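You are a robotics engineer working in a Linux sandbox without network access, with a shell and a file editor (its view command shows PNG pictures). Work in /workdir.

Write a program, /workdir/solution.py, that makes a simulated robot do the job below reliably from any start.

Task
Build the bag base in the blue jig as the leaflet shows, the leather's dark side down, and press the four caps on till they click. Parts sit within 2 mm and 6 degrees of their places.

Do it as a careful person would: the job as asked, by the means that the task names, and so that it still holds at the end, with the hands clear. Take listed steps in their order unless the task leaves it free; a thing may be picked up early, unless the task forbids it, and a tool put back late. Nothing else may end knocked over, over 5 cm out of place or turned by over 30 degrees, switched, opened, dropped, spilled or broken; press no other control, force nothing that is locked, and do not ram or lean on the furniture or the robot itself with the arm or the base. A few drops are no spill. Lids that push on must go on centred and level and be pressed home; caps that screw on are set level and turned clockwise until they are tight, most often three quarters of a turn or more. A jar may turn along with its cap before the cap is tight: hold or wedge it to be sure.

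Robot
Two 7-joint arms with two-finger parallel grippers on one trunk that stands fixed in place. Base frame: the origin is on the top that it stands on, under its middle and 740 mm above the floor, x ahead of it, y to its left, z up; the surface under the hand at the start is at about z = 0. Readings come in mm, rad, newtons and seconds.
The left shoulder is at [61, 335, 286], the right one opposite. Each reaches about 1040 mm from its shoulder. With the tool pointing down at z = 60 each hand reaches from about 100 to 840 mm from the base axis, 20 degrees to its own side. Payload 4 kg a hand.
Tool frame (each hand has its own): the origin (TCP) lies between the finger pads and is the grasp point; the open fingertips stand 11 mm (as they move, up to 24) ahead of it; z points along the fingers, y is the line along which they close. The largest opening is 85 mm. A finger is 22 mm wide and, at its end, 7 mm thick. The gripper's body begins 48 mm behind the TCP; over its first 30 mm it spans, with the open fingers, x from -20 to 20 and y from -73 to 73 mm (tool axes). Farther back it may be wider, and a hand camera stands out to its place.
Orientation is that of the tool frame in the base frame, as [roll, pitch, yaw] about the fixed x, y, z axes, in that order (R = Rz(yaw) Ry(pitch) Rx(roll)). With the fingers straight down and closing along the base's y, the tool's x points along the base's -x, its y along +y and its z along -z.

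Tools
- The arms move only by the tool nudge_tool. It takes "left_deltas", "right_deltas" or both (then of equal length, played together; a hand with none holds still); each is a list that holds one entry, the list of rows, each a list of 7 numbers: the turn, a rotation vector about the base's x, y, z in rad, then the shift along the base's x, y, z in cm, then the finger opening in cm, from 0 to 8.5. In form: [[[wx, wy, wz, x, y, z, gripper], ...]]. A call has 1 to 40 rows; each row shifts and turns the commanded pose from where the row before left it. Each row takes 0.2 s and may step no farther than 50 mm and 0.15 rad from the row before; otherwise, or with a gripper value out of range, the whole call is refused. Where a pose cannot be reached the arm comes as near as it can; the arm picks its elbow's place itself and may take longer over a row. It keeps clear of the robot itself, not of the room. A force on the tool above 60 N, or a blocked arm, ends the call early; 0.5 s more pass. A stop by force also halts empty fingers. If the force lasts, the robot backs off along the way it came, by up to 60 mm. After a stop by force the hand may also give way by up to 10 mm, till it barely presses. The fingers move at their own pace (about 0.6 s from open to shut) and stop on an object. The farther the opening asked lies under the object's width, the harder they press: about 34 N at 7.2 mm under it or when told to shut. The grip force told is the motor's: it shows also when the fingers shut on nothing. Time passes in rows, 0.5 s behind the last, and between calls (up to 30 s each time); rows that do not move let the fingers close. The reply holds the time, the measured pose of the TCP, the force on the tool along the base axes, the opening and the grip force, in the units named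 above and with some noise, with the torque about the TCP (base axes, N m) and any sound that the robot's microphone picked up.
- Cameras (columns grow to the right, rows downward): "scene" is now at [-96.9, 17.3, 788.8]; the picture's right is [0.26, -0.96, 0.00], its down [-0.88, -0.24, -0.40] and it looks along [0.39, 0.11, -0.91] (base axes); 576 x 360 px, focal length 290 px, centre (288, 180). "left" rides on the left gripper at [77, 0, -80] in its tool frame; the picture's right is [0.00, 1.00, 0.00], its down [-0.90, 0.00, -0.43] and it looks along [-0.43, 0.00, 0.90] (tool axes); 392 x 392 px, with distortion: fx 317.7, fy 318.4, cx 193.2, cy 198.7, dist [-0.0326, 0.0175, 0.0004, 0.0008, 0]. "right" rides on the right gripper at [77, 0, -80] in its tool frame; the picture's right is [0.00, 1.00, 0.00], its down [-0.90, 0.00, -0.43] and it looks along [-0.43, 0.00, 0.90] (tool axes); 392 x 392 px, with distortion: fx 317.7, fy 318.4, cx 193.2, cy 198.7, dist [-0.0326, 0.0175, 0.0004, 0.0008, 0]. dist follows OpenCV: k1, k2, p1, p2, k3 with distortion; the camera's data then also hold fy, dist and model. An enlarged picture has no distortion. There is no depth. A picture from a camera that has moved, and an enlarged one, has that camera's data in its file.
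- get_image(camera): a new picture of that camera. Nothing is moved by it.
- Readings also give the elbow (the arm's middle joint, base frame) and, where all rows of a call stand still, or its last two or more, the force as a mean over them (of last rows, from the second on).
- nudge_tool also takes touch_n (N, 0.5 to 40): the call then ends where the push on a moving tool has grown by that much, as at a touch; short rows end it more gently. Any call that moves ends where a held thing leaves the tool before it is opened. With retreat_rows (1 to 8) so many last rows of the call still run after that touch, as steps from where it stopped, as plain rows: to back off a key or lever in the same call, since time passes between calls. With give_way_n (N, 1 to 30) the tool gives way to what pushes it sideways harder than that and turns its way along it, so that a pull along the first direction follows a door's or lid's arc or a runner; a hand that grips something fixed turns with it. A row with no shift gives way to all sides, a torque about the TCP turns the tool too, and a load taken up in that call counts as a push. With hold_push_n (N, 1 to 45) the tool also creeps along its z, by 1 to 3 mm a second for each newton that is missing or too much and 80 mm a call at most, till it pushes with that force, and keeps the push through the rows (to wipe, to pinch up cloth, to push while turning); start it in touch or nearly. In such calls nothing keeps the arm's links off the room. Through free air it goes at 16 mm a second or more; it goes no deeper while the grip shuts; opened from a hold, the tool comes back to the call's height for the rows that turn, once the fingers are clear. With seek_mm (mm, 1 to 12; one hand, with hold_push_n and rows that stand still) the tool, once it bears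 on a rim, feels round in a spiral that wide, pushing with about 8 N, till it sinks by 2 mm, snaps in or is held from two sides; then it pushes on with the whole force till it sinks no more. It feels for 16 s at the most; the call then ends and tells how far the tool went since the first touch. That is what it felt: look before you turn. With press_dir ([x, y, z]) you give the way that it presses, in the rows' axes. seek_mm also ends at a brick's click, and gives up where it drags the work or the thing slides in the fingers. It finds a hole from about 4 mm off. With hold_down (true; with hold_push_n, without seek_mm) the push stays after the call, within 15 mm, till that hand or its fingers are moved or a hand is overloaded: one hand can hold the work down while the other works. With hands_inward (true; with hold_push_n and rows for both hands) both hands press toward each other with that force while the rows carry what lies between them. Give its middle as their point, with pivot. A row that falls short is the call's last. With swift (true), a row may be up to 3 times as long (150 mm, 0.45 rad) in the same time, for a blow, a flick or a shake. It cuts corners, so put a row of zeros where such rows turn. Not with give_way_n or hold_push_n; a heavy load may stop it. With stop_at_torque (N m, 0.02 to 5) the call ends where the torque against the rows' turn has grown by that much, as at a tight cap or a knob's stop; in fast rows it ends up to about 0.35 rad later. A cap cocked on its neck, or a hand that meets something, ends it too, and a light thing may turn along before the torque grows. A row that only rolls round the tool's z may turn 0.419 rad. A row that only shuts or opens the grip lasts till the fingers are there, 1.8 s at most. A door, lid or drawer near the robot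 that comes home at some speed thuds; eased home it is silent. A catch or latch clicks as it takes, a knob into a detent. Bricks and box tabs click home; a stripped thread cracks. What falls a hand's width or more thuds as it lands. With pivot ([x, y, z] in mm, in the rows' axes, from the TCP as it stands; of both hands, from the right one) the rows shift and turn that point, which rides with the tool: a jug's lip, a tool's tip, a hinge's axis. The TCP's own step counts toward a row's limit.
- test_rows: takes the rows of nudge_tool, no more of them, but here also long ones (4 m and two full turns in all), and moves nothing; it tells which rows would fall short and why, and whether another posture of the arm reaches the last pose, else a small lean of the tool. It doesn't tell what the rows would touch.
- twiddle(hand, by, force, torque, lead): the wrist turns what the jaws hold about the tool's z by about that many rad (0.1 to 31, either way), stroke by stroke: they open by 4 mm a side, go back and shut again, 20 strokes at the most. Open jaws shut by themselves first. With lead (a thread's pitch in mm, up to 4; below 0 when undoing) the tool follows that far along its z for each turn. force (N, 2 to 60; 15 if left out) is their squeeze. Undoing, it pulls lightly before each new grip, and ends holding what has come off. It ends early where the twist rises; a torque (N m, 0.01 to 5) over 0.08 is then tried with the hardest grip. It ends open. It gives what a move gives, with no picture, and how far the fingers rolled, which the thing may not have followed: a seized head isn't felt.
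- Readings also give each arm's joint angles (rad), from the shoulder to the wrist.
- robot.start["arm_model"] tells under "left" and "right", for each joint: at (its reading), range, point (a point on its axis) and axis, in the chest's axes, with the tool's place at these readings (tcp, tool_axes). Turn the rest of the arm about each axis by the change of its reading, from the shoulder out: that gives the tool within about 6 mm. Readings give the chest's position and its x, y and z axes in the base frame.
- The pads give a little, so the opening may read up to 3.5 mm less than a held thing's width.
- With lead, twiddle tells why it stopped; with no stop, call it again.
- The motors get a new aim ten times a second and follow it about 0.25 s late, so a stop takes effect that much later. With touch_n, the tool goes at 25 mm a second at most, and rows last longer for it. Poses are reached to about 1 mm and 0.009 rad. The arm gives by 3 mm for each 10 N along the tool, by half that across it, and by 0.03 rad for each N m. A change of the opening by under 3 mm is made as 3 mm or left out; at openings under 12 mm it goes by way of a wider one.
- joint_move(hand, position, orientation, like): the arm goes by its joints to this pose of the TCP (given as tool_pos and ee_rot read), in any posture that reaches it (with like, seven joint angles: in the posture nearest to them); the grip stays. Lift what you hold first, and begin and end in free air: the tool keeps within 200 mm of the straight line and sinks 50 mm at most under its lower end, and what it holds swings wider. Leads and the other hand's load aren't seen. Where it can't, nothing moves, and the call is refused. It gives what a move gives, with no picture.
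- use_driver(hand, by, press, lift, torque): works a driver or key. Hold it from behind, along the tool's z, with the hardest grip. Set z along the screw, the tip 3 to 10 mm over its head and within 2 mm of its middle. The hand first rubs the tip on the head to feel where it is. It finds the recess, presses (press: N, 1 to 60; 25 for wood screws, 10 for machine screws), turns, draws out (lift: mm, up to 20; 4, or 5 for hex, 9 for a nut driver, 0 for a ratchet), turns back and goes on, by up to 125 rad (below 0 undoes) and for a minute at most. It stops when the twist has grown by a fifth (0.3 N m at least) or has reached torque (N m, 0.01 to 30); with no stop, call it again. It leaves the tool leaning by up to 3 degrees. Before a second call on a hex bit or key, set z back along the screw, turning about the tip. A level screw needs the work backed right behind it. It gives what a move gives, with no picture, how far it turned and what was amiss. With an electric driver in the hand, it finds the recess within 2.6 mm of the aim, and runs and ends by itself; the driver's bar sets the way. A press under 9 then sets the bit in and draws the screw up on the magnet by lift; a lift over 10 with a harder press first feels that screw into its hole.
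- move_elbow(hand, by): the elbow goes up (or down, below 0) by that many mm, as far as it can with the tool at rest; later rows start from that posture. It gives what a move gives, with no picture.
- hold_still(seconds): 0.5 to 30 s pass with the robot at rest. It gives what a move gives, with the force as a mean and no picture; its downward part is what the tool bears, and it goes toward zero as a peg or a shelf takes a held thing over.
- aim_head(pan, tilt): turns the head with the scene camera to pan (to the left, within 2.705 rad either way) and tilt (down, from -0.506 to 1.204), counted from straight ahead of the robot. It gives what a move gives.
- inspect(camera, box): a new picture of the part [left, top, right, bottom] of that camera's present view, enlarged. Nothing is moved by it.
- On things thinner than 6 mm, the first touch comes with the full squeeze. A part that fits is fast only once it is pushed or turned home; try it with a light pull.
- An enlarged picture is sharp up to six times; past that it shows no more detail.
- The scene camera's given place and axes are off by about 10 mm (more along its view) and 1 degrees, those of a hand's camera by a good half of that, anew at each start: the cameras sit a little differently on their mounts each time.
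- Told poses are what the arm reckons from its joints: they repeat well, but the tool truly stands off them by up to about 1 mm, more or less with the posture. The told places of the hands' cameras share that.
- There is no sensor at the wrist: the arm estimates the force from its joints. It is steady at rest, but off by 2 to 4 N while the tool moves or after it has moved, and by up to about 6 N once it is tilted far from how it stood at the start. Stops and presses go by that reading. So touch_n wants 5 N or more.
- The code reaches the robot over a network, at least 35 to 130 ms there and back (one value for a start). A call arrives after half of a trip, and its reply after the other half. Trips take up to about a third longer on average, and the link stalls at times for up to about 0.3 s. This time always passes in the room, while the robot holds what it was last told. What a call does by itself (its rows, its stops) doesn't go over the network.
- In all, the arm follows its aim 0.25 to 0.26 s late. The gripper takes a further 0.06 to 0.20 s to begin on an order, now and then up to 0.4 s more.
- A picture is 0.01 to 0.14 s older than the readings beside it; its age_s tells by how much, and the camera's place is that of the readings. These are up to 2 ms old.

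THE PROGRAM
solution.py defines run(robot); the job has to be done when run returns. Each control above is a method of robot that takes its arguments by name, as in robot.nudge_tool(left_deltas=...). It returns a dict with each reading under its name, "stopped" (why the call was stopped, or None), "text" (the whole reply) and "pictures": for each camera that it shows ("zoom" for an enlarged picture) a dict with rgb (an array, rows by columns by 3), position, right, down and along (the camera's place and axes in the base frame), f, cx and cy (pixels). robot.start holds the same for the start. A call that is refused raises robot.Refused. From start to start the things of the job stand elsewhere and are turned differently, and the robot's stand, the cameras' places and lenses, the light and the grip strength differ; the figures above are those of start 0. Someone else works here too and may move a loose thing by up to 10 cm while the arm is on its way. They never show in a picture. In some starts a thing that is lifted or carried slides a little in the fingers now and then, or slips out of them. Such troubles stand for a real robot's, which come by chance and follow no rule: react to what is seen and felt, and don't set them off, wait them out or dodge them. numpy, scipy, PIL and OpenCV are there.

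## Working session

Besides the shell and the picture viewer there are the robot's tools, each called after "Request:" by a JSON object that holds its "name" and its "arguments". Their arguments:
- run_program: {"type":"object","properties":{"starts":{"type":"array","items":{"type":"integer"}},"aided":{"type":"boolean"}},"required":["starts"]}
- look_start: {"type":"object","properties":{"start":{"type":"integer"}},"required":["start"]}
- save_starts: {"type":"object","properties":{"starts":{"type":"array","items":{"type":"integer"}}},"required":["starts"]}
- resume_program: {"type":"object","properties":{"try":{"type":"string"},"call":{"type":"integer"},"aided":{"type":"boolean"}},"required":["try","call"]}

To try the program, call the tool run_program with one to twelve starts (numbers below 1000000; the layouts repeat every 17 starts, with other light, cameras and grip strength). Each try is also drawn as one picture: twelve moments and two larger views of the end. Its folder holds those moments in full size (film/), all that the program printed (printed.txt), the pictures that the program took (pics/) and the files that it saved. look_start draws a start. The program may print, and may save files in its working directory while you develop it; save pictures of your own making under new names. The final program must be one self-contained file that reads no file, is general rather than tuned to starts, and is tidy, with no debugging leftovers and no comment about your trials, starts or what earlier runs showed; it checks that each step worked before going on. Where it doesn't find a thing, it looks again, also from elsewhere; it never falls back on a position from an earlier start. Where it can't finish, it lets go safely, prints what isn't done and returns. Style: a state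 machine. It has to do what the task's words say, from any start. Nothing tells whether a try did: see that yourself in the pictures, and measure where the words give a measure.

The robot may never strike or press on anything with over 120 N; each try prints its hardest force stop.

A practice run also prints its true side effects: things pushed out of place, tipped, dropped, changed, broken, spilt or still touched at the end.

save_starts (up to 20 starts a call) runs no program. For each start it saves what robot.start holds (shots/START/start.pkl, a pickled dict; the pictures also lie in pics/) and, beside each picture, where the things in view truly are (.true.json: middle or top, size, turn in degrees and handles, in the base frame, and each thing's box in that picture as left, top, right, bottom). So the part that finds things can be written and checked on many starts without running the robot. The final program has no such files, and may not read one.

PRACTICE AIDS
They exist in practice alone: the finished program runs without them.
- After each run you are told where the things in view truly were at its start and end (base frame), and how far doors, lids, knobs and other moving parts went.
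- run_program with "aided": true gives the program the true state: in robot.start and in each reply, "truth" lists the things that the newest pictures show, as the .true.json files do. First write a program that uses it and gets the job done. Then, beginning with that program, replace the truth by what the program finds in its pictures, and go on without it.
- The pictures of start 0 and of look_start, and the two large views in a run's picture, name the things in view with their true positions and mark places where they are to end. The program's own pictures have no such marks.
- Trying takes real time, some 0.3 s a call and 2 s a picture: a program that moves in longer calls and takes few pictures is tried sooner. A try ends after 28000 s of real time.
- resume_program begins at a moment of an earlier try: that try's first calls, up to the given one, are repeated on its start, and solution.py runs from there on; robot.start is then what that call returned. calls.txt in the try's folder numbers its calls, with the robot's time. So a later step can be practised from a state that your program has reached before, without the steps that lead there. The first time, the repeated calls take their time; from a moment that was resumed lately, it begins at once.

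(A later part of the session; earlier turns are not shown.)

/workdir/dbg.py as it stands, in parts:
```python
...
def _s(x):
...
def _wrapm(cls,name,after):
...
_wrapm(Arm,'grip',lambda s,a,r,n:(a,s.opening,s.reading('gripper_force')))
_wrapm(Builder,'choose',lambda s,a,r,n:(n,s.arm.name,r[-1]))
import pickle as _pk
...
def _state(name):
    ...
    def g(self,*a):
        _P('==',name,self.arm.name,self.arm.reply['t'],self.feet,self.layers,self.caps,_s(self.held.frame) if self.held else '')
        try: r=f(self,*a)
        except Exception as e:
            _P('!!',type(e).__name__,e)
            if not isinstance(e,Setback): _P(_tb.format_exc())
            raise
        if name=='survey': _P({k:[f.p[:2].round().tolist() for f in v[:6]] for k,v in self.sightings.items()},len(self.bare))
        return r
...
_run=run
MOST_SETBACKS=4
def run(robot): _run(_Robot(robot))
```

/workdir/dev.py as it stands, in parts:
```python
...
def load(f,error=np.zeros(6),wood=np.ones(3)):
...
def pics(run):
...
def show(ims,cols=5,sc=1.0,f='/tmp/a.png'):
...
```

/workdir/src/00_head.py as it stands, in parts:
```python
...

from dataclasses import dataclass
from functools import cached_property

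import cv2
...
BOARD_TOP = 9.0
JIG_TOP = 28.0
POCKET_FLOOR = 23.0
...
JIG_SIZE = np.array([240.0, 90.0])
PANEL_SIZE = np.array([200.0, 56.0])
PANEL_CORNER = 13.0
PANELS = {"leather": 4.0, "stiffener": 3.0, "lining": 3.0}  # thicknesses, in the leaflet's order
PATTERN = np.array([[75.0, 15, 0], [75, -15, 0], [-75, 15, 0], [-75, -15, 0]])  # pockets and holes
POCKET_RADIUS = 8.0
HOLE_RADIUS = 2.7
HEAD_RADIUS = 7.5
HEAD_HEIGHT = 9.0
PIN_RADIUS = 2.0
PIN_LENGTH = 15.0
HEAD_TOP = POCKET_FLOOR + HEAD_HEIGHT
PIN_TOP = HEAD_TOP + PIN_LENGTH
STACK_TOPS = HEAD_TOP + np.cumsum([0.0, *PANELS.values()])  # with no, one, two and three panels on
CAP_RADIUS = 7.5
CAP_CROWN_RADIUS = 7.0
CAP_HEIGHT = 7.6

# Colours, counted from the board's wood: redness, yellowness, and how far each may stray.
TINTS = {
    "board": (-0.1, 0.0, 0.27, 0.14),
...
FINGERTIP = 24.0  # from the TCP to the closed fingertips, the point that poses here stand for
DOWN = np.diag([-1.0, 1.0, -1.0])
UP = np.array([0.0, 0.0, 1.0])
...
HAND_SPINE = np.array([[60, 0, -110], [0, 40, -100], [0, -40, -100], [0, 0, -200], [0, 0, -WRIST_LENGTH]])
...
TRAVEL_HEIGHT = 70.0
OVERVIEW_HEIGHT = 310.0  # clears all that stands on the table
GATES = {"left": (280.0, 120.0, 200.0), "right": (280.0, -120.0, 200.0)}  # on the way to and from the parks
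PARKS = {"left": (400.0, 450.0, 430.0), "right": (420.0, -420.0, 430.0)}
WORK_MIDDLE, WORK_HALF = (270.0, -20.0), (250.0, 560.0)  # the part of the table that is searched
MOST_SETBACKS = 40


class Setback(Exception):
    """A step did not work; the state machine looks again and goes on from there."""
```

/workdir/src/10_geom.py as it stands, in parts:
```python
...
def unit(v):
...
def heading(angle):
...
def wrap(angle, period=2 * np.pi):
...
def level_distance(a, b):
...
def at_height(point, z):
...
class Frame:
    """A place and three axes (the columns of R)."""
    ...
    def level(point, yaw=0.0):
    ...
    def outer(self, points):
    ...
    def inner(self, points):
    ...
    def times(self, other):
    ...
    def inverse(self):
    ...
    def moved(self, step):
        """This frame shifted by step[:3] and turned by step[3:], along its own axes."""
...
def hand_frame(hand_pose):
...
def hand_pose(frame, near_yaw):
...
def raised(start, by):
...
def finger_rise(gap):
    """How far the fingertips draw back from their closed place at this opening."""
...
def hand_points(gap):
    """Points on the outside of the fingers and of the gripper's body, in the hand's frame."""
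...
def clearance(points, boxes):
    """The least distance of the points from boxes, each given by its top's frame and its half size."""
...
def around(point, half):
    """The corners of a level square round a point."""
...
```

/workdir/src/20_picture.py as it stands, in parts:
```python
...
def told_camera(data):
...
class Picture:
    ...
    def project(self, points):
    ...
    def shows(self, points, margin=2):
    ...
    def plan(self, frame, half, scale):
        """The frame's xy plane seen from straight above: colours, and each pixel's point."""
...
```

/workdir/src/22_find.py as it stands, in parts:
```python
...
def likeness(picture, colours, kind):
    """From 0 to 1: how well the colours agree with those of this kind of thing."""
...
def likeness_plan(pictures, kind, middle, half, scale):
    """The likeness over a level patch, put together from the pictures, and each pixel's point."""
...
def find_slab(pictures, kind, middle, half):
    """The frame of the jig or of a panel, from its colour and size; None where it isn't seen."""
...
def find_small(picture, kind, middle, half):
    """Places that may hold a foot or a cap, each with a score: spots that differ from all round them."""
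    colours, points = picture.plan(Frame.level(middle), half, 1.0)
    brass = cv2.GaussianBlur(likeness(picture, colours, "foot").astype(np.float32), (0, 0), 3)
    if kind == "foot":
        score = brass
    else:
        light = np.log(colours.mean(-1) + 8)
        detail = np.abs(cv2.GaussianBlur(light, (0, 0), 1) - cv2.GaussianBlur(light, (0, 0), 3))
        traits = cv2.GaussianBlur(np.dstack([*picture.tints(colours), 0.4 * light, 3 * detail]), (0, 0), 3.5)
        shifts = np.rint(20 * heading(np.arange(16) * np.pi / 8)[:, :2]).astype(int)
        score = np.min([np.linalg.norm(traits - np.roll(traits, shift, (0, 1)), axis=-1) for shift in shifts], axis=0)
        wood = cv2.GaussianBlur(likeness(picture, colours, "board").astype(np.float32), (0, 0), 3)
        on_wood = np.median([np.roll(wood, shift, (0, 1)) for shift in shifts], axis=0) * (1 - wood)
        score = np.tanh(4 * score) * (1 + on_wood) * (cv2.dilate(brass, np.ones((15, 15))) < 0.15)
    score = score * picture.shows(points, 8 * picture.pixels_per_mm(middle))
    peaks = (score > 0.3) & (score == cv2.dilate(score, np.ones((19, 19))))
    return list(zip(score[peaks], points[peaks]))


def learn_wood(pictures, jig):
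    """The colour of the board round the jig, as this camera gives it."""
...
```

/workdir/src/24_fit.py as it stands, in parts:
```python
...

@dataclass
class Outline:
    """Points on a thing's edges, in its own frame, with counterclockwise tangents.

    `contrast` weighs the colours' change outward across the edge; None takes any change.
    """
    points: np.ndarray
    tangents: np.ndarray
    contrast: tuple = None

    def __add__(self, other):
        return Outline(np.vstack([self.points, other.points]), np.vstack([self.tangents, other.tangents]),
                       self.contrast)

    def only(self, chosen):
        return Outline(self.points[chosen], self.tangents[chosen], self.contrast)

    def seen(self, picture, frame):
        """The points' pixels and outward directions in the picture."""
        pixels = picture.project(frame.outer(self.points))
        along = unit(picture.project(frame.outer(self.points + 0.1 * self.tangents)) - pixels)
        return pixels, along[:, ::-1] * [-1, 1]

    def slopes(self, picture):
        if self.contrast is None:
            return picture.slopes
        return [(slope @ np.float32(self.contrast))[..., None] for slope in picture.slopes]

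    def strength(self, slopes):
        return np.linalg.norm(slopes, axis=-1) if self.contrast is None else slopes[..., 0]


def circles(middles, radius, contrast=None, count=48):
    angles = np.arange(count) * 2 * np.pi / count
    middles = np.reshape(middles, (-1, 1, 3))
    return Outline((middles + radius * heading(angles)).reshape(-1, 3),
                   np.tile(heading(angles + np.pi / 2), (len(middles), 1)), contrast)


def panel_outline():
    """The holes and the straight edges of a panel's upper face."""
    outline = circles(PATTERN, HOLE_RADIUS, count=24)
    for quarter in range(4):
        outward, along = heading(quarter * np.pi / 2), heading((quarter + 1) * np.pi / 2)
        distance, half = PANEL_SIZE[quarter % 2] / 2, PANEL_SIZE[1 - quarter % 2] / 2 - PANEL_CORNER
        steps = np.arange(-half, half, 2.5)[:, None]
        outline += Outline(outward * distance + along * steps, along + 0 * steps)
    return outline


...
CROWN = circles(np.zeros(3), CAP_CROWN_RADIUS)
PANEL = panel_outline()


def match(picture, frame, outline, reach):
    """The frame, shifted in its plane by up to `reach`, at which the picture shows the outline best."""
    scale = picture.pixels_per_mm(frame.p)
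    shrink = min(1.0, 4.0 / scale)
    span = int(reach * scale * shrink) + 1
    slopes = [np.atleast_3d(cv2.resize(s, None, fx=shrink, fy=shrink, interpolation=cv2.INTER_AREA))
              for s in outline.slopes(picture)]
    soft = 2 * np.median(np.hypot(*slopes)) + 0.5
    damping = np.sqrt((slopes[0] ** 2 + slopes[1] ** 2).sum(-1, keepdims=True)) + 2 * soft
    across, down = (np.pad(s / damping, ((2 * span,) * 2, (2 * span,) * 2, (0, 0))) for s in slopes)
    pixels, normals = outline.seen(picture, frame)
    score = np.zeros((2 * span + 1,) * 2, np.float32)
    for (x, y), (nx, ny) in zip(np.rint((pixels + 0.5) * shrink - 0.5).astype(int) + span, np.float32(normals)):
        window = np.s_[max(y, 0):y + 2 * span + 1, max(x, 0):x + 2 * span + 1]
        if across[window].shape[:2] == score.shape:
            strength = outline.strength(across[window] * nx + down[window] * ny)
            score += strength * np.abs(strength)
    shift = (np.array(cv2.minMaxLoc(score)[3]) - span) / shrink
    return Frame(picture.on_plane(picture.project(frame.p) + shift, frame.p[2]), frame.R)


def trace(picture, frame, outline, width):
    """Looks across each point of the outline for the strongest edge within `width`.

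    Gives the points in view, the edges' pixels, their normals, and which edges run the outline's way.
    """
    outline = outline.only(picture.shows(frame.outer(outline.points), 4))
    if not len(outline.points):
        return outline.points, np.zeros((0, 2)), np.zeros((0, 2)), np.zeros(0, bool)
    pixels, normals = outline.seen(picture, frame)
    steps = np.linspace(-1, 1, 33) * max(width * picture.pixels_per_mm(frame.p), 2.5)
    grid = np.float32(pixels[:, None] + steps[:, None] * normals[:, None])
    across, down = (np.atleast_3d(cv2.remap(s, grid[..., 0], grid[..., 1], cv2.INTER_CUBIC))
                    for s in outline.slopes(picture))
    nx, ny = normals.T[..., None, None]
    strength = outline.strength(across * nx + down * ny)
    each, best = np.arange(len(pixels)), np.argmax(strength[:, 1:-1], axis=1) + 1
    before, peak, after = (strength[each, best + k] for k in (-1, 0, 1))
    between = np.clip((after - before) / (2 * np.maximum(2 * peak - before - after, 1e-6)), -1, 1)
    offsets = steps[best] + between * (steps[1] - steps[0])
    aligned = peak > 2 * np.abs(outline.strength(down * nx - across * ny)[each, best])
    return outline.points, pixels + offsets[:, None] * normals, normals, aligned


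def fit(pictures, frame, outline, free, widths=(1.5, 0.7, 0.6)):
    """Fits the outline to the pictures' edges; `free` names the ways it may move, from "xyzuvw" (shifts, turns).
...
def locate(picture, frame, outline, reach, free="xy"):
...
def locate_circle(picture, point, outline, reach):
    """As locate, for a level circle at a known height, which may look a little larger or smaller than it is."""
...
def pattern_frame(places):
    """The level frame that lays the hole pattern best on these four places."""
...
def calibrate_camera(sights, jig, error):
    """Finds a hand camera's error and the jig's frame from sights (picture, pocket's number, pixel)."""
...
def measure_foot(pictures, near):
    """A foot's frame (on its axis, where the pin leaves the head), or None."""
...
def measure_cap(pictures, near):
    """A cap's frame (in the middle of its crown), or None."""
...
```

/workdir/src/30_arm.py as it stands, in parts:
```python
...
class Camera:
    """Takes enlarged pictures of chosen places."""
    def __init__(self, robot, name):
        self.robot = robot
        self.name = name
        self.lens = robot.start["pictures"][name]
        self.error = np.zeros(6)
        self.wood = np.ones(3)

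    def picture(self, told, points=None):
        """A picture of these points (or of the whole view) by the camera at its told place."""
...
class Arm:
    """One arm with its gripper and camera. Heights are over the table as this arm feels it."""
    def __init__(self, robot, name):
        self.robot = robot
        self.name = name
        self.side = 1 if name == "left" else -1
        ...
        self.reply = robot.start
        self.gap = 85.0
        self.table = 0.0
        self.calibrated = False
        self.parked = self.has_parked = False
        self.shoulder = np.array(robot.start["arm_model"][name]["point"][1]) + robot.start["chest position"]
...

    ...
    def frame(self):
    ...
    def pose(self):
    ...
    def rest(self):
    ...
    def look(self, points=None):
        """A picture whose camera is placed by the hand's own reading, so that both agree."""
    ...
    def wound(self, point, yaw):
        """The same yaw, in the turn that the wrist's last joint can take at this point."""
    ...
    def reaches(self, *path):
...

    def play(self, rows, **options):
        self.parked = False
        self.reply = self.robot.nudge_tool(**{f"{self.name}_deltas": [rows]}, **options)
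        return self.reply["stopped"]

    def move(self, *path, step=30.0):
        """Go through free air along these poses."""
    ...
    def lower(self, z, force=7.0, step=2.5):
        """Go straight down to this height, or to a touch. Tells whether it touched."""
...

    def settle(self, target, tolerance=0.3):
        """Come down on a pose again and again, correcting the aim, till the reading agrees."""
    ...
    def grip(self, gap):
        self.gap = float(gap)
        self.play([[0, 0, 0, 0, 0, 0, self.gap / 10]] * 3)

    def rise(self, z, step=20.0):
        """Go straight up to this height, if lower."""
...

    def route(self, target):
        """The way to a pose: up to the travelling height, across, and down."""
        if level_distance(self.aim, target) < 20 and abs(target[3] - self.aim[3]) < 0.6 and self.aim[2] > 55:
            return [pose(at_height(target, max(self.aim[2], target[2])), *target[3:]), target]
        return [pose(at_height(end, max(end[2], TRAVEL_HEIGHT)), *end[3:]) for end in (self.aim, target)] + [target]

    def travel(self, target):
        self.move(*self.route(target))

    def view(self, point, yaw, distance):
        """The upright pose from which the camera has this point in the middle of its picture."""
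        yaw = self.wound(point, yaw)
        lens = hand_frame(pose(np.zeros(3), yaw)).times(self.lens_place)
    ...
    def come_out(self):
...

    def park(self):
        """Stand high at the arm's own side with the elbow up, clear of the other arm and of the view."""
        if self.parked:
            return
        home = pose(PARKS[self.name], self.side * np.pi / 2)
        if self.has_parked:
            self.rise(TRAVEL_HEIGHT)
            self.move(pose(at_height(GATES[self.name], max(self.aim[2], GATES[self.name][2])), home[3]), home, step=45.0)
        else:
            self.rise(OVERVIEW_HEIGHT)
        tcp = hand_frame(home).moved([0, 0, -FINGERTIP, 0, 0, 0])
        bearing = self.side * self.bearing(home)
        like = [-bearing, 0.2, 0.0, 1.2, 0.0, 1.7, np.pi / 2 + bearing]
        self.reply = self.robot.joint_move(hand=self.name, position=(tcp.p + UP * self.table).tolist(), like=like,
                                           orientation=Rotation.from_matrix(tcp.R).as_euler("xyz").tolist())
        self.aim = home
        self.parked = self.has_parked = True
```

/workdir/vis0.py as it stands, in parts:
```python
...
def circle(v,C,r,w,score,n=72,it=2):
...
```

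```bash
cd /workdir && cat > solution.py <<'E'
import numpy as np
def run(robot):
    s=robot.start
    a='left' if s['left_finger_gap']<60 else 'right'
    def go(rows,**k):
        r=robot.nudge_tool(**{a+'_deltas':[[[0,0,0,x/10,y/10,z/10,0] for x,y,z in rows]]},**k)
        print(' ',r['t'],np.round(np.array(r[a+'_tool_pos'])-[0,0,24],1),r[a+'_wrist_force'],r.get('heard'),(r['stopped'] or '')[:170])
        return r
    p0=np.array(s[a+'_tool_pos']); print(p0-[0,0,24])
    for off in ([(1.2,0),(0,-2.5),(-3,2)] if a=='left' else [(-1.3,1.0)]):
        print(off)
        go([(*off,0)])
        go([(0,0,-1.5)]*10,touch_n=7)
        r=go([(0,0,0)]*5,hold_push_n=10,seek_mm=4)
        print('    ',[l for l in r['text'].split('\n') if not l.startswith(('left_','right_','t:','chest','head'))][:4])
        r=go([(0,0,0)]*2)
        r=go([(0,0,4)]*4)
        d=p0-np.array(r[a+'_tool_pos']); r=go([d])
    T=robot.get_image(camera=a)['truth']; print([(t['name'],t['centre'],t['yaw']) for t in T if 'jig' in t['name'] or 'foot' in t['name'] or 'cap' in t['name']])
E
```

```text
(no output)
```

Request:
{"name": "resume_program", "arguments": {"try": "018_start0", "call": 94, "aided": true}}

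```text
start 0: the program ran to its end; ended at 158 s after 19 calls; force stops 0; side effects: bb foot3 is still touched; picture: runs/019_start0/film.png
truly, at the start (base frame, mm): brown leather panel middle [348.0, 323.0, 23.0], turned -90.0 degrees; grey stiffener panel middle [172.0, 323.0, 23.0], turned -90.0 degrees; red lining panel middle [260.0, 323.0, 23.0], turned -90.0 degrees; thread spool middle [635.0, -307.0, 32.0], turned -90.0 degrees; thread spool middle [650.0, -387.0, 32.0], turned -90.0 degrees; bag base leaflet middle [524.0, 367.0, 133.0], turned -83.0 degrees; bag base board middle [260.0, 53.0, 11.0], turned -90.0 degrees; thread spool middle [640.0, -467.0, 32.0], turned -90.0 degrees; blue base jig middle [220.0, 53.0, 19.0], turned -90.0 degrees
truly, at the end (base frame, mm): brown leather panel middle [348.0, 323.0, 23.0], turned -90.0 degrees; grey stiffener panel middle [172.0, 323.0, 23.0], turned -90.0 degrees; red lining panel middle [260.0, 323.0, 23.0], turned -90.0 degrees; brass bag foot middle [207.0, 128.0, 45.0], turned -163.0 degrees; silver rivet cap middle [290.0, -287.0, 19.0], turned -90.0 degrees; blue base jig middle [220.0, 53.0, 19.0], turned -90.0 degrees; bag base board middle [260.0, 53.0, 11.0], turned -90.0 degrees; bag base leaflet middle [524.0, 367.0, 133.0], turned -83.0 degrees
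the commanded pose now lies on the row's line, as far along as the tool got
  129.7 [204.5 126.   35.6] [0.5, 0.7, 0.7] None stopped in row 5 (left hand): it sank and bears again, or is held from two sides; the commanded pose is now the measured one
     ["left joints allow a turn about the tool's z of: [2.269, -6.283]", 'the left tool went since the first touch: [-1.6, -1.2, 0.1]', 'stopped in row 5 (left hand): it sank and bears again, or is held from two sides; the commanded pose is now the measured one']
  130.7 [204.3 126.   35.6] [0.8, 1.0, 0.5] None 
  132.1 [204.7 125.5  51.3] [-0.4, 0.6, -0.8] None 
  132.9 [204.7 129.   44.8] [0.2, -0.1, -0.3] None 
(0, -2.5)
  133.7 [204.9 125.9  44.4] [-0.8, 0.4, -0.2] None 
  135.8 [205.2 126.4  35.7] [-1.6, 1.4, 2.3] None stopped in row 8 (left hand): the force on the tool changed by as much as was asked; the commanded pose now lies on the row's line, as far along as the tool got
  142.8 [203.5 126.   35.5] [-0.1, 1.2, 0.4] None stopped in row 5 (left hand): it sank and bears again, or is held from two sides; the commanded pose is now the measured one
     ["left joints allow a turn about the tool's z of: [2.269, -6.283]", 'the left tool went since the first touch: [-1.6, -0.1, -0.1]', 'stopped in row 5 (left hand): it sank and bears again, or is held from two sides; the commanded pose is now the measured one']
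  143.8 [203.6 126.   35.5] [-0.5, 1.3, -0.2] None 
  145.2 [203.6 125.6  51.6] [0.1, 0.9, -1.1] None 
  146.0 [204.9 128.1  43.5] [0.4, -0.3, -0.9] None 
(-3, 2)
  146.8 [202.7 130.8  43.8] [1.5, -0.2, -1.0] None 
  148.4 [202.5 130.4  40.1] [-0.9, -0.4, 0.4] None stopped in row 5 (left hand): the force on the tool changed by as much as was asked; the commanded pose now lies on the row's line, as far along as the tool got
  154.7 [203.4 127.4  35. ] [0.2, -0.3, 0.4] None stopped in row 5 (left hand): it sank and bears again, or is held from two sides; the commanded pose is now the measured one
     ["left joints allow a turn about the tool's z of: [2.443, -6.283]", 'the left tool went since the first touch: [0.8, -3.0, -5.0]', 'stopped in row 5 (left hand): it sank and bears again, or is held from two sides; the commanded pose is now the measured one']
  155.7 [203.3 127.5  35. ] [0.0, -0.3, 0.3] None 
  157.1 [202.9 128.1  50.8] [-0.4, 0.6, -1.3] None 
  157.9 [205.9 127.8  44.2] [-0.6, -0.6, 0.3] None 
[('brass bag foot', [207.0, 128.0, 45.0], -163.0), ('blue base jig', [220.0, 53.0, 19.0], -90.0)]
```

Request:
{"name": "resume_program", "arguments": {"try": "018_start0", "call": 405, "aided": true}}

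```text
start 0: the program ran to its end; ended at 513 s after 7 calls; force stops 0; side effects: bb cap0 is still touched; picture: runs/020_start0/film.png
truly, at the start (base frame, mm): brown leather panel middle [348.0, 323.0, 23.0], turned -90.0 degrees; grey stiffener panel middle [172.0, 323.0, 23.0], turned -90.0 degrees; red lining panel middle [260.0, 323.0, 23.0], turned -90.0 degrees; thread spool middle [635.0, -307.0, 32.0], turned -90.0 degrees; thread spool middle [650.0, -387.0, 32.0], turned -90.0 degrees; bag base leaflet middle [524.0, 367.0, 133.0], turned -83.0 degrees; bag base board middle [260.0, 53.0, 11.0], turned -90.0 degrees; thread spool middle [640.0, -467.0, 32.0], turned -90.0 degrees; blue base jig middle [220.0, 53.0, 19.0], turned -90.0 degrees
truly, at the end (base frame, mm): brown leather panel middle [221.0, 53.0, 34.0], turned -90.0 degrees; grey stiffener panel middle [221.0, 53.0, 37.0], turned -90.0 degrees; red lining panel middle [221.0, 53.0, 40.0], turned -90.0 degrees; brass bag foot middle [205.0, 127.0, 35.0], turned -169.0 degrees; silver rivet cap middle [233.0, 128.0, 55.0], turned -90.0 degrees; silver rivet cap middle [205.0, 127.0, 47.0], turned -86.0 degrees; blue base jig middle [220.0, 53.0, 19.0], turned -90.0 degrees; bag base board middle [260.0, 53.0, 11.0], turned -90.0 degrees; bag base leaflet middle [524.0, 367.0, 133.0], turned -83.0 degrees
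[234.1 127.2  51.4]
(-1.3, 1.0)
  491.2 [232.8 128.3  51.4] [1.5, 0.2, -0.8] None 
  492.9 [232.6 128.6  47.8] [0.7, -0.3, 0.2] None stopped in row 6 (right hand): the force on the tool changed by as much as was asked; the commanded pose now lies on the row's line, as far along as the tool got
  510.1 [232.9 128.5  47.8] [-1.2, 0.9, 7.0] None 
     ["right joints allow a turn about the tool's z of: [5.76, -2.094]", 'the right tool went since the first touch: [0.3, -0.5, 0.0]']
  511.1 [232.9 128.5  47.7] [-1.1, 0.7, 7.6] None 
  512.5 [233.1 125.7  59.2] [1.1, 0.7, -0.7] None 
  513.3 [233.3 127.9  51. ] [2.1, 0.3, -1.7] None 
[('brass bag foot', [205.0, 127.0, 35.0], -169.0), ('silver rivet cap', [233.0, 128.0, 55.0], -90.0), ('silver rivet cap', [205.0, 127.0, 47.0], -86.0), ('blue base jig', [220.0, 53.0, 19.0], -90.0)]
```

```bash
cd /workdir && python - <<'E'
from dev import *
ims={s:np.array(Image.open(f'shots/{s}/pics/000_scene.png').convert('RGB'))[:, 40:540] for s in range(16)}
show(ims,cols=4,sc=0.62)
import json
for s in range(17):
    for t in json.load(open(f'shots/{s}/pics/000_scene.true.json'))['things']:
        if 'leaflet' in t['name']: print(s,t['centre'][:2],t['yaw'],end='; ')
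E
```

```text
0 [524.0, 367.0] -83.0; 1 [526.0, 239.0] -93.0; 2 [572.0, 265.0] -91.0; 3 [553.0, 330.0] -94.0; 4 [501.0, 340.0] -90.0; 5 [530.0, 247.0] -94.0; 7 [548.0, 383.0] -99.0; 8 [503.0, 305.0] -91.0; 9 [552.0, 246.0] -83.0; 10 [535.0, 404.0] -93.0; 11 [548.0, 323.0] -92.0; 12 [576.0, 358.0] -89.0; 13 [521.0, 367.0] -93.0; 14 [528.0, 330.0] -85.0; 15 [534.0, 357.0] -90.0; 16 [553.0, 348.0] -91.0; 
```

View /tmp/a.png

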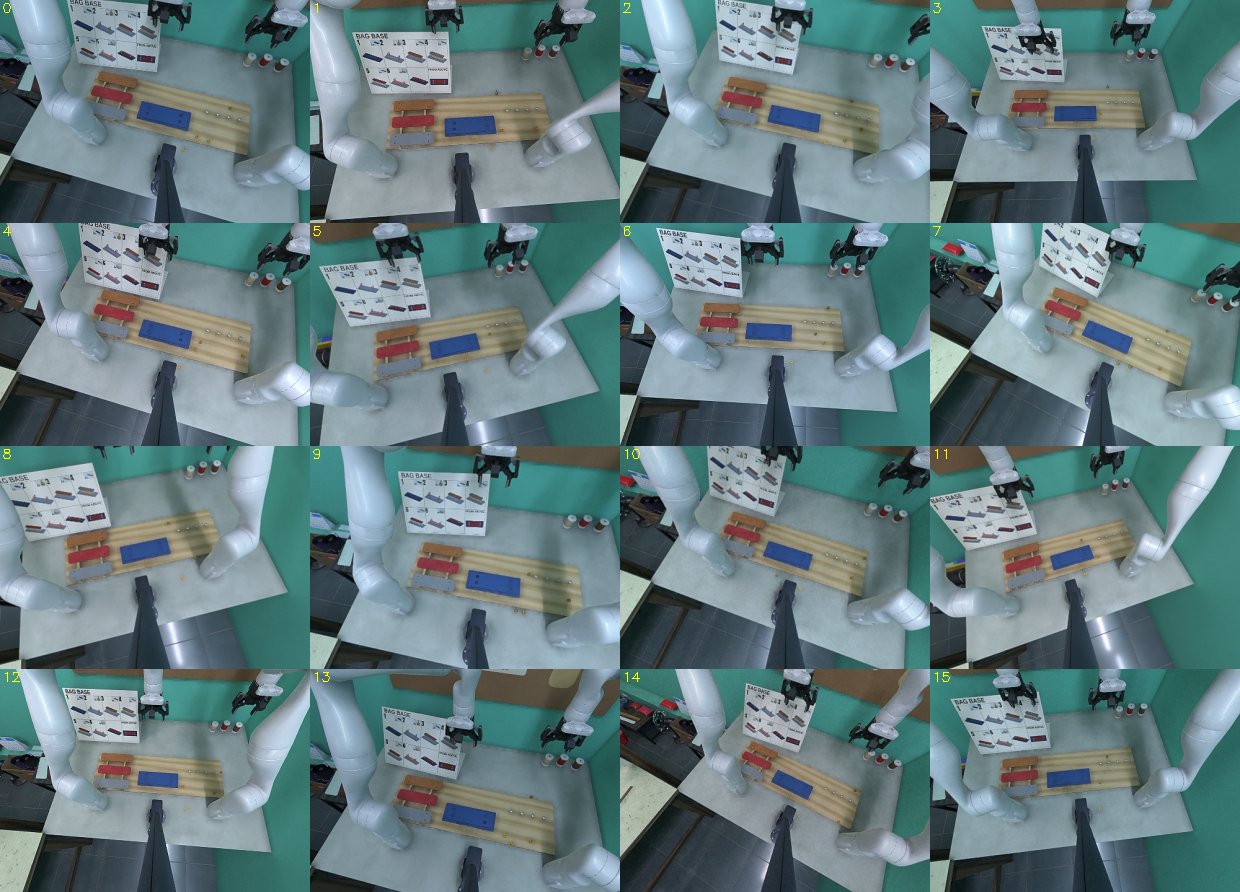

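```bash
cd /workdir && python - <<'E'
def sub(f,a,b,n=1):
    s=open(f).read(); assert s.count(a)>=1,(f,a); open(f,'w').write(s.replace(a,b) if n==0 else s.replace(a,b,n))
f='src/24_fit.py'
s=open(f).read()
i=s.index('@dataclass\nclass Outline'); j=s.index('def match(')
s=s[:i]+'''@dataclass
class Outline:
    """Points on a thing's upper edges, in its own frame, with counterclockwise tangents.

    `walls` tells how far the thing reaches down from each point. `contrast` weighs the
    colours' change outward across the edge; None takes any change.
    """
    points: np.ndarray
    tangents: np.ndarray
    walls: np.ndarray
    contrast: tuple = None

    def __add__(self, other):
        return Outline(np.vstack([self.points, other.points]), np.vstack([self.tangents, other.tangents]),
                       np.append(self.walls, other.walls), self.contrast)

    def only(self, chosen):
        return Outline(self.points[chosen], self.tangents[chosen], self.walls[chosen], self.contrast)

    def silhouette(self, picture, frame):
        """With the lower edges in place of the upper ones where the camera sees the wall between them."""
        facing = np.sum((frame.inner(picture.camera.p) - self.points) * np.cross(self.tangents, UP), axis=1) > 0
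        return Outline(self.points - np.outer(facing * self.walls, UP), self.tangents, 0 * self.walls, self.contrast)

    def seen(self, picture, frame):
        """The points' pixels and outward directions in the picture."""
        pixels = picture.project(frame.outer(self.points))
        along = unit(picture.project(frame.outer(self.points + 0.1 * self.tangents)) - pixels)
        return pixels, along[:, ::-1] * [-1, 1]

    def slopes(self, picture):
        if self.contrast is None:
            return picture.slopes
        return [(slope @ np.float32(self.contrast))[..., None] for slope in picture.slopes]

    def strength(self, slopes):
        return np.linalg.norm(slopes, axis=-1) if self.contrast is None else slopes[..., 0]


def circles(middles, radius, contrast=None, count=48, wall=0.0):
    angles = np.arange(count) * 2 * np.pi / count
    points = (np.reshape(middles, (-1, 1, 3)) + radius * heading(angles)).reshape(-1, 3)
    return Outline(points, np.resize(heading(angles + np.pi / 2), points.shape), np.full(len(points), wall), contrast)


def panel_outline(thickness):
    """The holes and the straight edges of a panel, from the middle of its upper face."""
    outline = circles(PATTERN, HOLE_RADIUS, count=24)
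    for quarter in range(4):
        outward, along = heading(quarter * np.pi / 2), heading((quarter + 1) * np.pi / 2)
        distance, half = PANEL_SIZE[quarter % 2] / 2, PANEL_SIZE[1 - quarter % 2] / 2 - PANEL_CORNER
        steps = np.arange(-half, half, 2.5)[:, None]
        outline += Outline(outward * distance + along * steps, along + 0 * steps, np.full(len(steps), thickness))
    return outline


POCKET = circles(np.zeros(3), POCKET_RADIUS, contrast=(-0.5, 0.0, 1.0))
HEAD = circles(np.zeros(3), HEAD_RADIUS)
PIN_TIP = circles(np.zeros(3), PIN_TIP_RADIUS, contrast=(0.0, -1.0, 0.0), count=32)
CROWN = circles(np.zeros(3), CAP_CROWN_RADIUS)
OUTLINES = {kind: panel_outline(thickness) for kind, thickness in PANELS.items()}


'''+s[j:]
s=s.replace('''    pixels, normals = outline.seen(picture, frame)
    score''','''    pixels, normals = outline.silhouette(picture, frame).seen(picture, frame)
    score''')
s=s.replace('''    outline = outline.only(picture.shows(frame.outer(outline.points), 4))''','''    outline = outline.silhouette(picture, frame).only(picture.shows(frame.outer(outline.points), 4))''')
open(f,'w').write(s)
sub('src/00_head.py','PIN_LENGTH =','PIN_TIP_RADIUS = 0.95\nPIN_LENGTH =')
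E
cat > t10.py <<'E'
from dev import *
P=pics('018_start0'); Q=pics('018_start2')
def S(r): return f'{r[0].p} yaw {np.degrees(r[0].yaw):.2f} tilt {np.degrees(r[0].tilt):.1f} s {r[1]:.2f}'
for k,p in ((341,(205,128)),(397,(235,128)),(417,(235,128)),(453,(205,-22))):
    print(k,S(locate(P[k],Frame.level((*p,PIN_TOP)),PIN_TIP,6)))
for R,k,y,kind,z in [(P,360,52,'lining',42),(P,376,52,'lining',42),(P,433,52,'lining',42),(Q,403,4,'lining',42),(Q,419,4,'lining',42),(Q,368,4,'stiffener',39),(Q,326,4,'leather',36)]:
    a=locate(R[k],Frame.level((219,y+1,z),np.pi/2),OUTLINES[kind],7,'xyw'); print(k,S(a),'|',S(fit([R[k]],a[0],OUTLINES[kind],'xyzuvw')))
st=pickle.load(open('shots/0/start.pkl','rb'))
axes=Rotation.from_euler('xyz',st['right_ee_rot']).as_matrix()
mount=Frame(np.array(st['right_tool_pos'])+FINGERTIP*axes[:,2],axes).inverse().times(told_camera(st['pictures']['right']))
import re
for ks,p,lean in (((337,344),(0.3,0,-6.5),0),((393,400,420),(-0.32,0,-6.12),0),((449,),(0.81,0,-4.91),0.2)):
  for k in ks:
    hand=P[k].told.times(mount.inverse()); g=Frame.level(hand.outer(p),0)
    print(k,*[f'{free} {hand.inner(r[0].p)} {r[1]:.2f}' for free in ('yz','xy','xyz') for r in [fit([P[k]],g,CROWN,free)]])
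E
python t10.py; grep "== fit_cap" runs/018_start0/log.txt | head -1 | cut -c90-
```

```text
341 [205.18 127.84  47.  ] yaw 0.00 tilt 0.0 s 1.00
397 [235.25 127.47  47.  ] yaw 0.00 tilt 0.0 s 1.00
417 [235.88 127.46  47.  ] yaw 0.00 tilt 0.0 s 1.00
453 [205.4  -22.53  47.  ] yaw 0.00 tilt 0.0 s 1.00
360 [220.35  52.21  42.  ] yaw 89.69 tilt 0.0 s 0.57 | [219.04  52.47  42.66] yaw 89.57 tilt 3.0 s 0.68
376 [220.41  52.3   42.  ] yaw 89.64 tilt 0.0 s 0.53 | [219.24  51.06  42.48] yaw 89.98 tilt 4.5 s 0.57
433 [219.77  51.56  42.  ] yaw 89.98 tilt 0.0 s 0.48 | [218.39  51.71  42.59] yaw 89.87 tilt 3.2 s 0.65
403 [220.32   3.84  42.  ] yaw 90.17 tilt 0.0 s 0.57 | [219.34   4.73  42.57] yaw 89.89 tilt 3.5 s 0.60
419 [220.51   3.9   42.  ] yaw 90.05 tilt 0.0 s 0.60 | [219.45   4.3   42.72] yaw 90.02 tilt 3.1 s 0.64
368 [220.94   4.14  39.  ] yaw 90.02 tilt 0.0 s 0.90 | [220.71   4.08  39.53] yaw 90.02 tilt 0.3 s 0.90
326 [221.1    3.43  36.  ] yaw 90.22 tilt 0.0 s 0.62 | [221.66   3.35  36.29] yaw 90.28 tilt 2.4 s 0.74
337 yz [ 0.3   0.07 -7.87] 0.69 xy [-0.79 -0.01 -6.5 ] 0.69 xyz [ 0.03  0.05 -7.54] 0.69
344 yz [ 0.3   0.1  -7.88] 0.79 xy [-0.8   0.02 -6.5 ] 0.77 xyz [-0.12  0.07 -7.36] 0.79
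393 yz [-0.32  0.01 -6.71] 0.69 xy [-0.8  -0.04 -6.12] 0.69 xyz [ 0.27  0.07 -7.44] 0.73
400 yz [-0.32  0.04 -6.7 ] 0.83 xy [-0.76  0.01 -6.12] 0.85 xyz [ 0.3   0.08 -7.48] 0.85
420 yz [-0.32  0.04 -6.67] 0.85 xy [-0.75  0.01 -6.12] 0.85 xyz [ 0.3   0.08 -7.45] 0.90
449 yz [ 0.9   0.01 -5.33] 0.90 xy [ 0.62 -0.01 -4.95] 0.94 xyz [ 1.24  0.02 -5.77] 0.85
lse, False] F([-0.35  0.   -7.04] yaw 180.00 tilt 179.8)
```

```bash
cd /workdir && cat > t10.py <<'E'
from dev import *
P=pics('018_start0'); Q=pics('018_start2')
ims=[]
for R,k,y,kind,z in [(P,433,52,'lining',42),(Q,326,4,'leather',36)]:
    a,s=locate(R[k],Frame.level((219,y+1,z),np.pi/2),OUTLINES[kind],7,'xyw')
    im=cv2.resize(R[k].rgb,None,fx=3,fy=3,interpolation=cv2.INTER_CUBIC).clip(0,255).astype(np.uint8)
    o=OUTLINES[kind].silhouette(R[k],a)
    for x,y in (R[k].project(a.outer(o.points))+.5)*3-.5: cv2.circle(im,(int(round(x)),int(round(y))),1,(0,255,0),-1)
    ims.append(im[330:730])
show(ims,cols=1)
E
python t10.py
```

```text
(no output)
```

View /tmp/a.png

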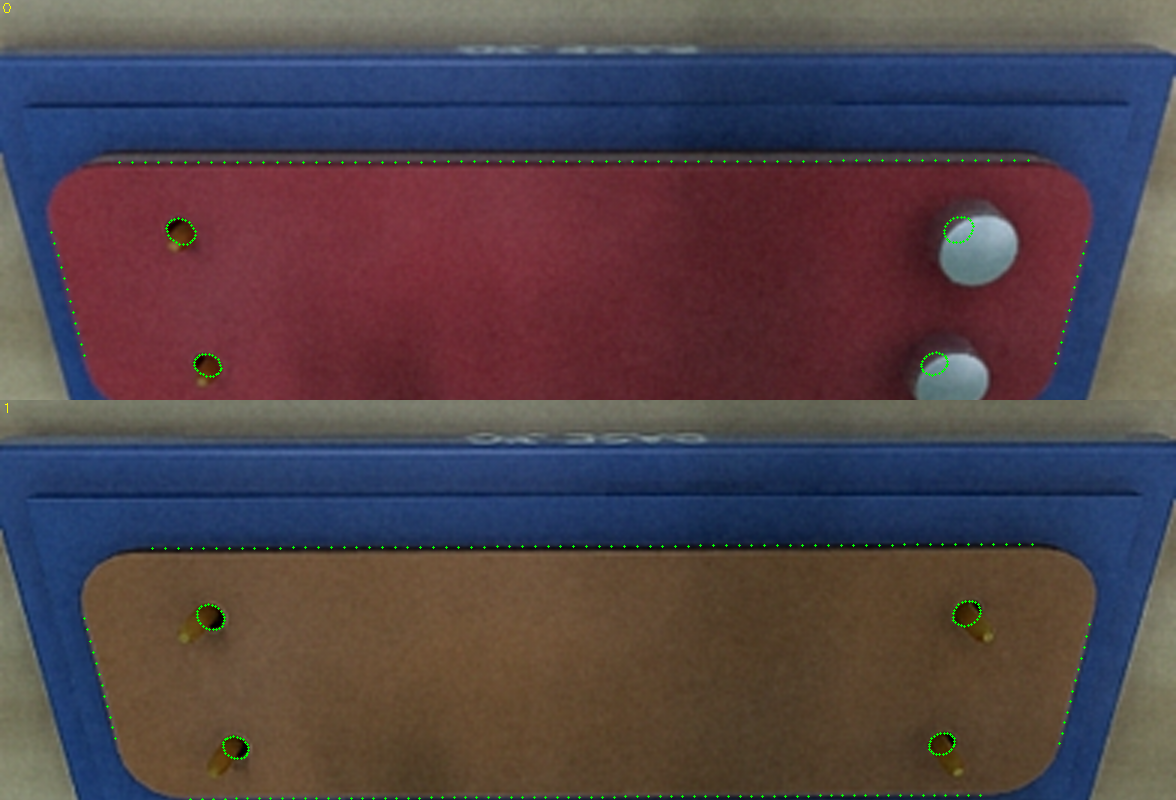

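```bash
cd /workdir && cp -r src /tmp/src_v1 && python - <<'E'
def sub(f,a,b,n=1):
    s=open(f).read(); assert s.count(a)>=1,(f,a); open(f,'w').write(s.replace(a,b) if n==0 else s.replace(a,b,n))
f='src/24_fit.py'
sub(f,'''    `walls` tells how far the thing reaches down from each point. `contrast` weighs the
    colours' change outward across the edge; None takes any change.''','''    `walls` marks the points that have a low wall beneath them. `contrast` weighs the
    colours' change outward across the edge; None takes any change.''')
sub(f,'''    def silhouette(self, picture, frame):
        """With the lower edges in place of the upper ones where the camera sees the wall between them."""
        facing = np.sum((frame.inner(picture.camera.p) - self.points) * np.cross(self.tangents, UP), axis=1) > 0
        return Outline(self.points - np.outer(facing * self.walls, UP), self.tangents, 0 * self.walls, self.contrast)
''','''    def distinct(self, picture, frame):
        """The points in view, but for those whose wall shows and doubles the edge."""
        facing = np.sum((frame.inner(picture.camera.p) - self.points) * np.cross(self.tangents, UP), axis=1) > 0
        return self.only(picture.shows(frame.outer(self.points), 4) & ~(facing & self.walls))
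''')
sub(f,'count=48, wall=0.0):','count=48):')
sub(f,'np.full(len(points), wall), contrast)','np.full(len(points), False), contrast)')
sub(f,'def panel_outline(thickness):','def panel_outline():')
sub(f,'np.full(len(steps), thickness))','np.full(len(steps), True))')
sub(f,'OUTLINES = {kind: panel_outline(thickness) for kind, thickness in PANELS.items()}','PANEL = panel_outline()')
sub(f,'outline.silhouette(picture, frame).seen(picture, frame)','outline.distinct(picture, frame).seen(picture, frame)')
sub(f,'outline.silhouette(picture, frame).only(picture.shows(frame.outer(outline.points), 4))','outline.distinct(picture, frame)')

f='src/00_head.py'
sub(f,'from dataclasses','from contextlib import suppress\nfrom dataclasses')
sub(f,'CAP_HEIGHT = 7.6\n','CAP_HEIGHT = 7.6  # to the rim of its crown\nCAP_DOME = 0.9\nRAIL_OFFSET = 53.0  # the rack\'s two rails, from the middle of a panel on it\n')
sub(f,'MOST_SETBACKS = 40\n','MOST_SETBACKS = 80\nMOST_SETBACKS_A_PART = 24\n')

f='src/30_arm.py'
s=open(f).read()
i=s.index('    def route('); j=s.index('    def travel(')
s=s[:i]+'''    def route(self, target):
        """The way to a pose: up to the travelling height, across, and down. It turns where there is room."""
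        distance, turn = level_distance(self.aim, target), np.abs(target[3:] - self.aim[3:]).max()
        if distance < 20 and turn < 0.6 and self.aim[2] > 55:
            return [pose(at_height(target, max(self.aim[2], target[2])), *target[3:]), target]
        start, end = (pose(at_height(p, max(p[2], TRAVEL_HEIGHT)), *p[3:]) for p in (self.aim, target))
        if distance < 120 and turn < 0.6:
            return [start, end, target]
        between = [pose((ROOMY, np.clip(p[1], -ROOMY, ROOMY), p[2]), *p[3:]) for p in (start, end) if p[0] < ROOMY - 20]
        return [start, *between, end, target]

'''+s[j:]
i=s.index('    def park(')
s=s[:i]+'''    def park(self):
        """Stand high at the arm's own side with the elbow up, clear of the other arm and of the view."""
        if self.parked:
            return
        home = pose(PARKS[self.name], self.side * np.pi / 2)
        way = [*self.route(pose(GATES[self.name], home[3])), home]
        if self.has_parked and self.reaches(*way):
            self.move(*way, step=45.0)
        else:
            with suppress(Setback):
                self.rise(OVERVIEW_HEIGHT)
        tcp = hand_frame(home).moved([0, 0, -FINGERTIP, 0, 0, 0])
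        bearing = self.side * self.bearing(home)
        like = [-bearing, 0.2, 0.0, 1.2, 0.0, 1.7, np.pi / 2 + bearing]
        self.reply = self.robot.joint_move(hand=self.name, position=(tcp.p + UP * self.table).tolist(), like=like,
                                           orientation=Rotation.from_matrix(tcp.R).as_euler("xyz").tolist())
        self.aim = home
        self.parked = self.has_parked = True


'''
s=s.replace('''    def settle(self''','''    def push(self, force):
        """Press straight down with this force. Tells whether something clicked."""
        self.heard = ""
        self.lower(self.aim[2] - force * 0.8, force, step=1.0)
        return "snap" in self.heard or "click" in self.heard

    def feel_way_in(self):
        """With the held part on a rim, feel round for the hole. Tells whether it is in."""
        stopped = self.play(self.still(5), hold_push_n=10.0, seek_mm=4.0)
        self.aim = self.pose
        return bool(stopped) and "it sank" in stopped

    def settle(self''')
s=s.replace('''        self.play([[0, 0, 0, 0, 0, 0, self.gap / 10]] * 3)''','''        self.play(self.still(3))''')
s=s.replace('''    def play(self''','''    def still(self, count):
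        return [[0, 0, 0, 0, 0, 0, self.gap / 10]] * count

    def play(self''')
s=s.replace('''        return self.reply["stopped"]''','''        self.heard += str(self.reply.get("heard", ""))
        return self.reply["stopped"]''')
s=s.replace('''        self.table = 0.0
''','''        self.table = 0.0
        self.heard = ""
''')
open(f,'w').write(s)
sub('src/00_head.py','OVERVIEW_HEIGHT =','ROOMY = 200.0  # this far ahead of the robot, a hand turns freely\nOVERVIEW_HEIGHT =')

f='src/22_find.py'
sub(f,'''        score = np.tanh(4 * score) * (1 + on_wood) * (cv2.dilate(brass, np.ones((15, 15))) < 0.15)
''','''        score = np.tanh(4 * score) * (1 + on_wood) * (cv2.dilate(brass, np.ones((15, 15))) < 0.15)
''')
E
cat > src/40_build.py <<'E'
# ---------------------------------------------------------------- the job

OPENINGS = {"foot": 14.0, "cap": 24.0, "panel": 68.0}  # on the way down to a part, and to let it go
WIDTHS = {"foot": 2 * PIN_RADIUS, "cap": 2 * CAP_RADIUS, "panel": PANEL_SIZE[1]}
SQUEEZES = {"foot": 0.0, "cap": 0.0, "panel": 50.0}
UNDERSIDES = {"foot": HEAD_HEIGHT, "cap": CAP_HEIGHT, **PANELS}  # below the origin of a part's frame
AIM_SHIFTS = ((0, 0), (0, 0), (1.2, 0), (-1.2, 0), (0, 1.2), (0, -1.2))  # for the first try and after each miss
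UPRIGHT = 0.2  # a foot or cap that is tilted more is first stood up


def shape_of(kind):
    return "panel" if kind in PANELS else kind


@dataclass
class Held:
    kind: str
    frame: Frame  # the part in the hand
    misses: int = 0
    setbacks: int = 0

    @property
    def lean(self):
        """The hand's lean at which the part is upright."""
        return float(np.arctan2(self.frame.R[0, 2], -self.frame.R[2, 2]))

    def carried_to(self, point, yaw):
        """The hand's pose, at this yaw, that brings the part upright to this point."""
        return hand_pose(Frame.level(point, yaw).times(self.frame.inverse()), yaw)


class Builder:
    """The state machine. Each state is a method that gives the next one, or raises a Setback."""

    def __init__(self, robot):
        self.robot = robot
        self.arms = [Arm(robot, "left"), Arm(robot, "right")]
        self.arm = self.arms[0]  # the one at work
        self.scene = Camera(robot, "scene")
        self.jig = None  # the middle of its top, x along it
        self.sightings = {}  # kind: rough frames of the loose ones, likeliest first
        self.visited = []  # (kind, point) of the sightings that have been followed up
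        self.homes = {}  # kind of panel: its place on the rack
        self.stands = []  # boxes round the rails and the pegs
        self.bare = []  # points of the board where nothing lies
        self.feet = [False] * 4
        self.layers = 0
        self.caps = [False] * 4
        self.held = None
        self.setbacks = 0
        self.stuck = 0  # setbacks since a part was last fitted
        self.chance = np.random.default_rng(0)

    def run(self):
        state = self.survey
        while state is not None:
            try:
                state = state()
            except (Setback, self.robot.Refused, ValueError, cv2.error) as setback:
                print(f"Setback at '{state.__name__}': {setback}")
                self.setbacks += 1
                self.stuck += 1
                hopeful = self.setbacks < MOST_SETBACKS and self.stuck < MOST_SETBACKS_A_PART
                state = self.recover if hopeful else self.give_up

    @property
    def wanted(self):
        """The kind of part that the leaflet asks for next."""
        if not all(self.feet):
            return "foot"
        return list(PANELS)[self.layers] if self.layers < len(PANELS) else "cap"

    @property
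    def fitting(self):
        """The state that fits the held part."""
        return {"foot": self.fit_foot, "panel": self.fit_panel, "cap": self.fit_cap}[shape_of(self.held.kind)]

    # -- what is known of the table

    def places(self, z):
        """The four pockets' axes, at this height."""
        return Frame.level(at_height(self.jig.p, z), self.jig.yaw).outer(PATTERN)

    def take_jig(self, frame):
        """Note the jig's new place, keeping its pockets' numbers."""
        self.jig = Frame.level(at_height(frame.p, JIG_TOP), self.jig.yaw + wrap(frame.yaw - self.jig.yaw, np.pi))

    def loose_panels(self):
        return [panel for kind in list(PANELS)[self.layers:] for panel in self.sightings.get(kind, [])]

    def boxes(self, but_near=None):
        """What the hand has to keep clear of."""
        boxes = [(Frame.level(at_height(foot.p, 33.0)), 9.0) for foot in self.sightings["foot"]]
        boxes += [(Frame.level(pin), 4.0) for pin, filled in zip(self.places(PIN_TOP + 3), self.feet) if filled]
        boxes += [(panel, PANEL_SIZE / 2) for panel in self.loose_panels()] + self.stands
        boxes += [(self.jig.moved([0, 0, -4, 0, 0, 0]), JIG_SIZE / 2), (self.jig, JIG_SIZE / 2 - 9)]
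        if self.layers:
            boxes.append((self.jig.moved([0, 0, STACK_TOPS[self.layers] - JIG_TOP, 0, 0, 0]), PANEL_SIZE / 2))
        return [box for box in boxes if but_near is None or level_distance(box[0].p, but_near) > 14]

    def ranked(self, kind, spots):
        """Frames at the spots (score, point), one for each; those that were followed up before come later."""
        def promise(spot):
            return spot[0] - 0.4 * sum(was == kind and level_distance(spot[1], point) < 12 for was, point in self.visited)

        frames = []
        for _, point in sorted(spots, key=promise, reverse=True):
            if all(level_distance(point, other.p) > 12 for other in frames):
                frames.append(Frame.level(point))
        return frames

    def note_loose_parts(self, views, half):
        """From views (picture, its middle) of the table, note where the parts lie that are not on the jig."""
        pictures = [picture for picture, _ in views]
        for kind in list(PANELS)[self.layers:]:
            panel = find_slab(pictures, kind, (*WORK_MIDDLE, 24.0), WORK_HALF)
            self.sightings[kind] = [panel] if panel else []
        covered = [(self.jig, JIG_SIZE / 2 - 5)]
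        for kind, slabs in (("foot", covered), ("cap", covered + [(p, PANEL_SIZE / 2 + 14) for p in self.loose_panels()])):
            spots = [spot for picture, middle in views for spot in find_small(picture, kind, middle, half)]
            self.sightings[kind] = self.ranked(kind, [spot for spot in spots if clearance(spot[1][None], slabs) > 0])

    # -- choosing poses

    def use(self, arm):
        for other in self.arms:
            if other is not arm:
                other.park()
        self.arm = arm
        arm.come_out()

    def strain(self, arm, path):
        """How ill a path suits an arm. Setbacks add chance, so that another way gets tried."""
        comfort = min(arm.comfort(target) for target in path)
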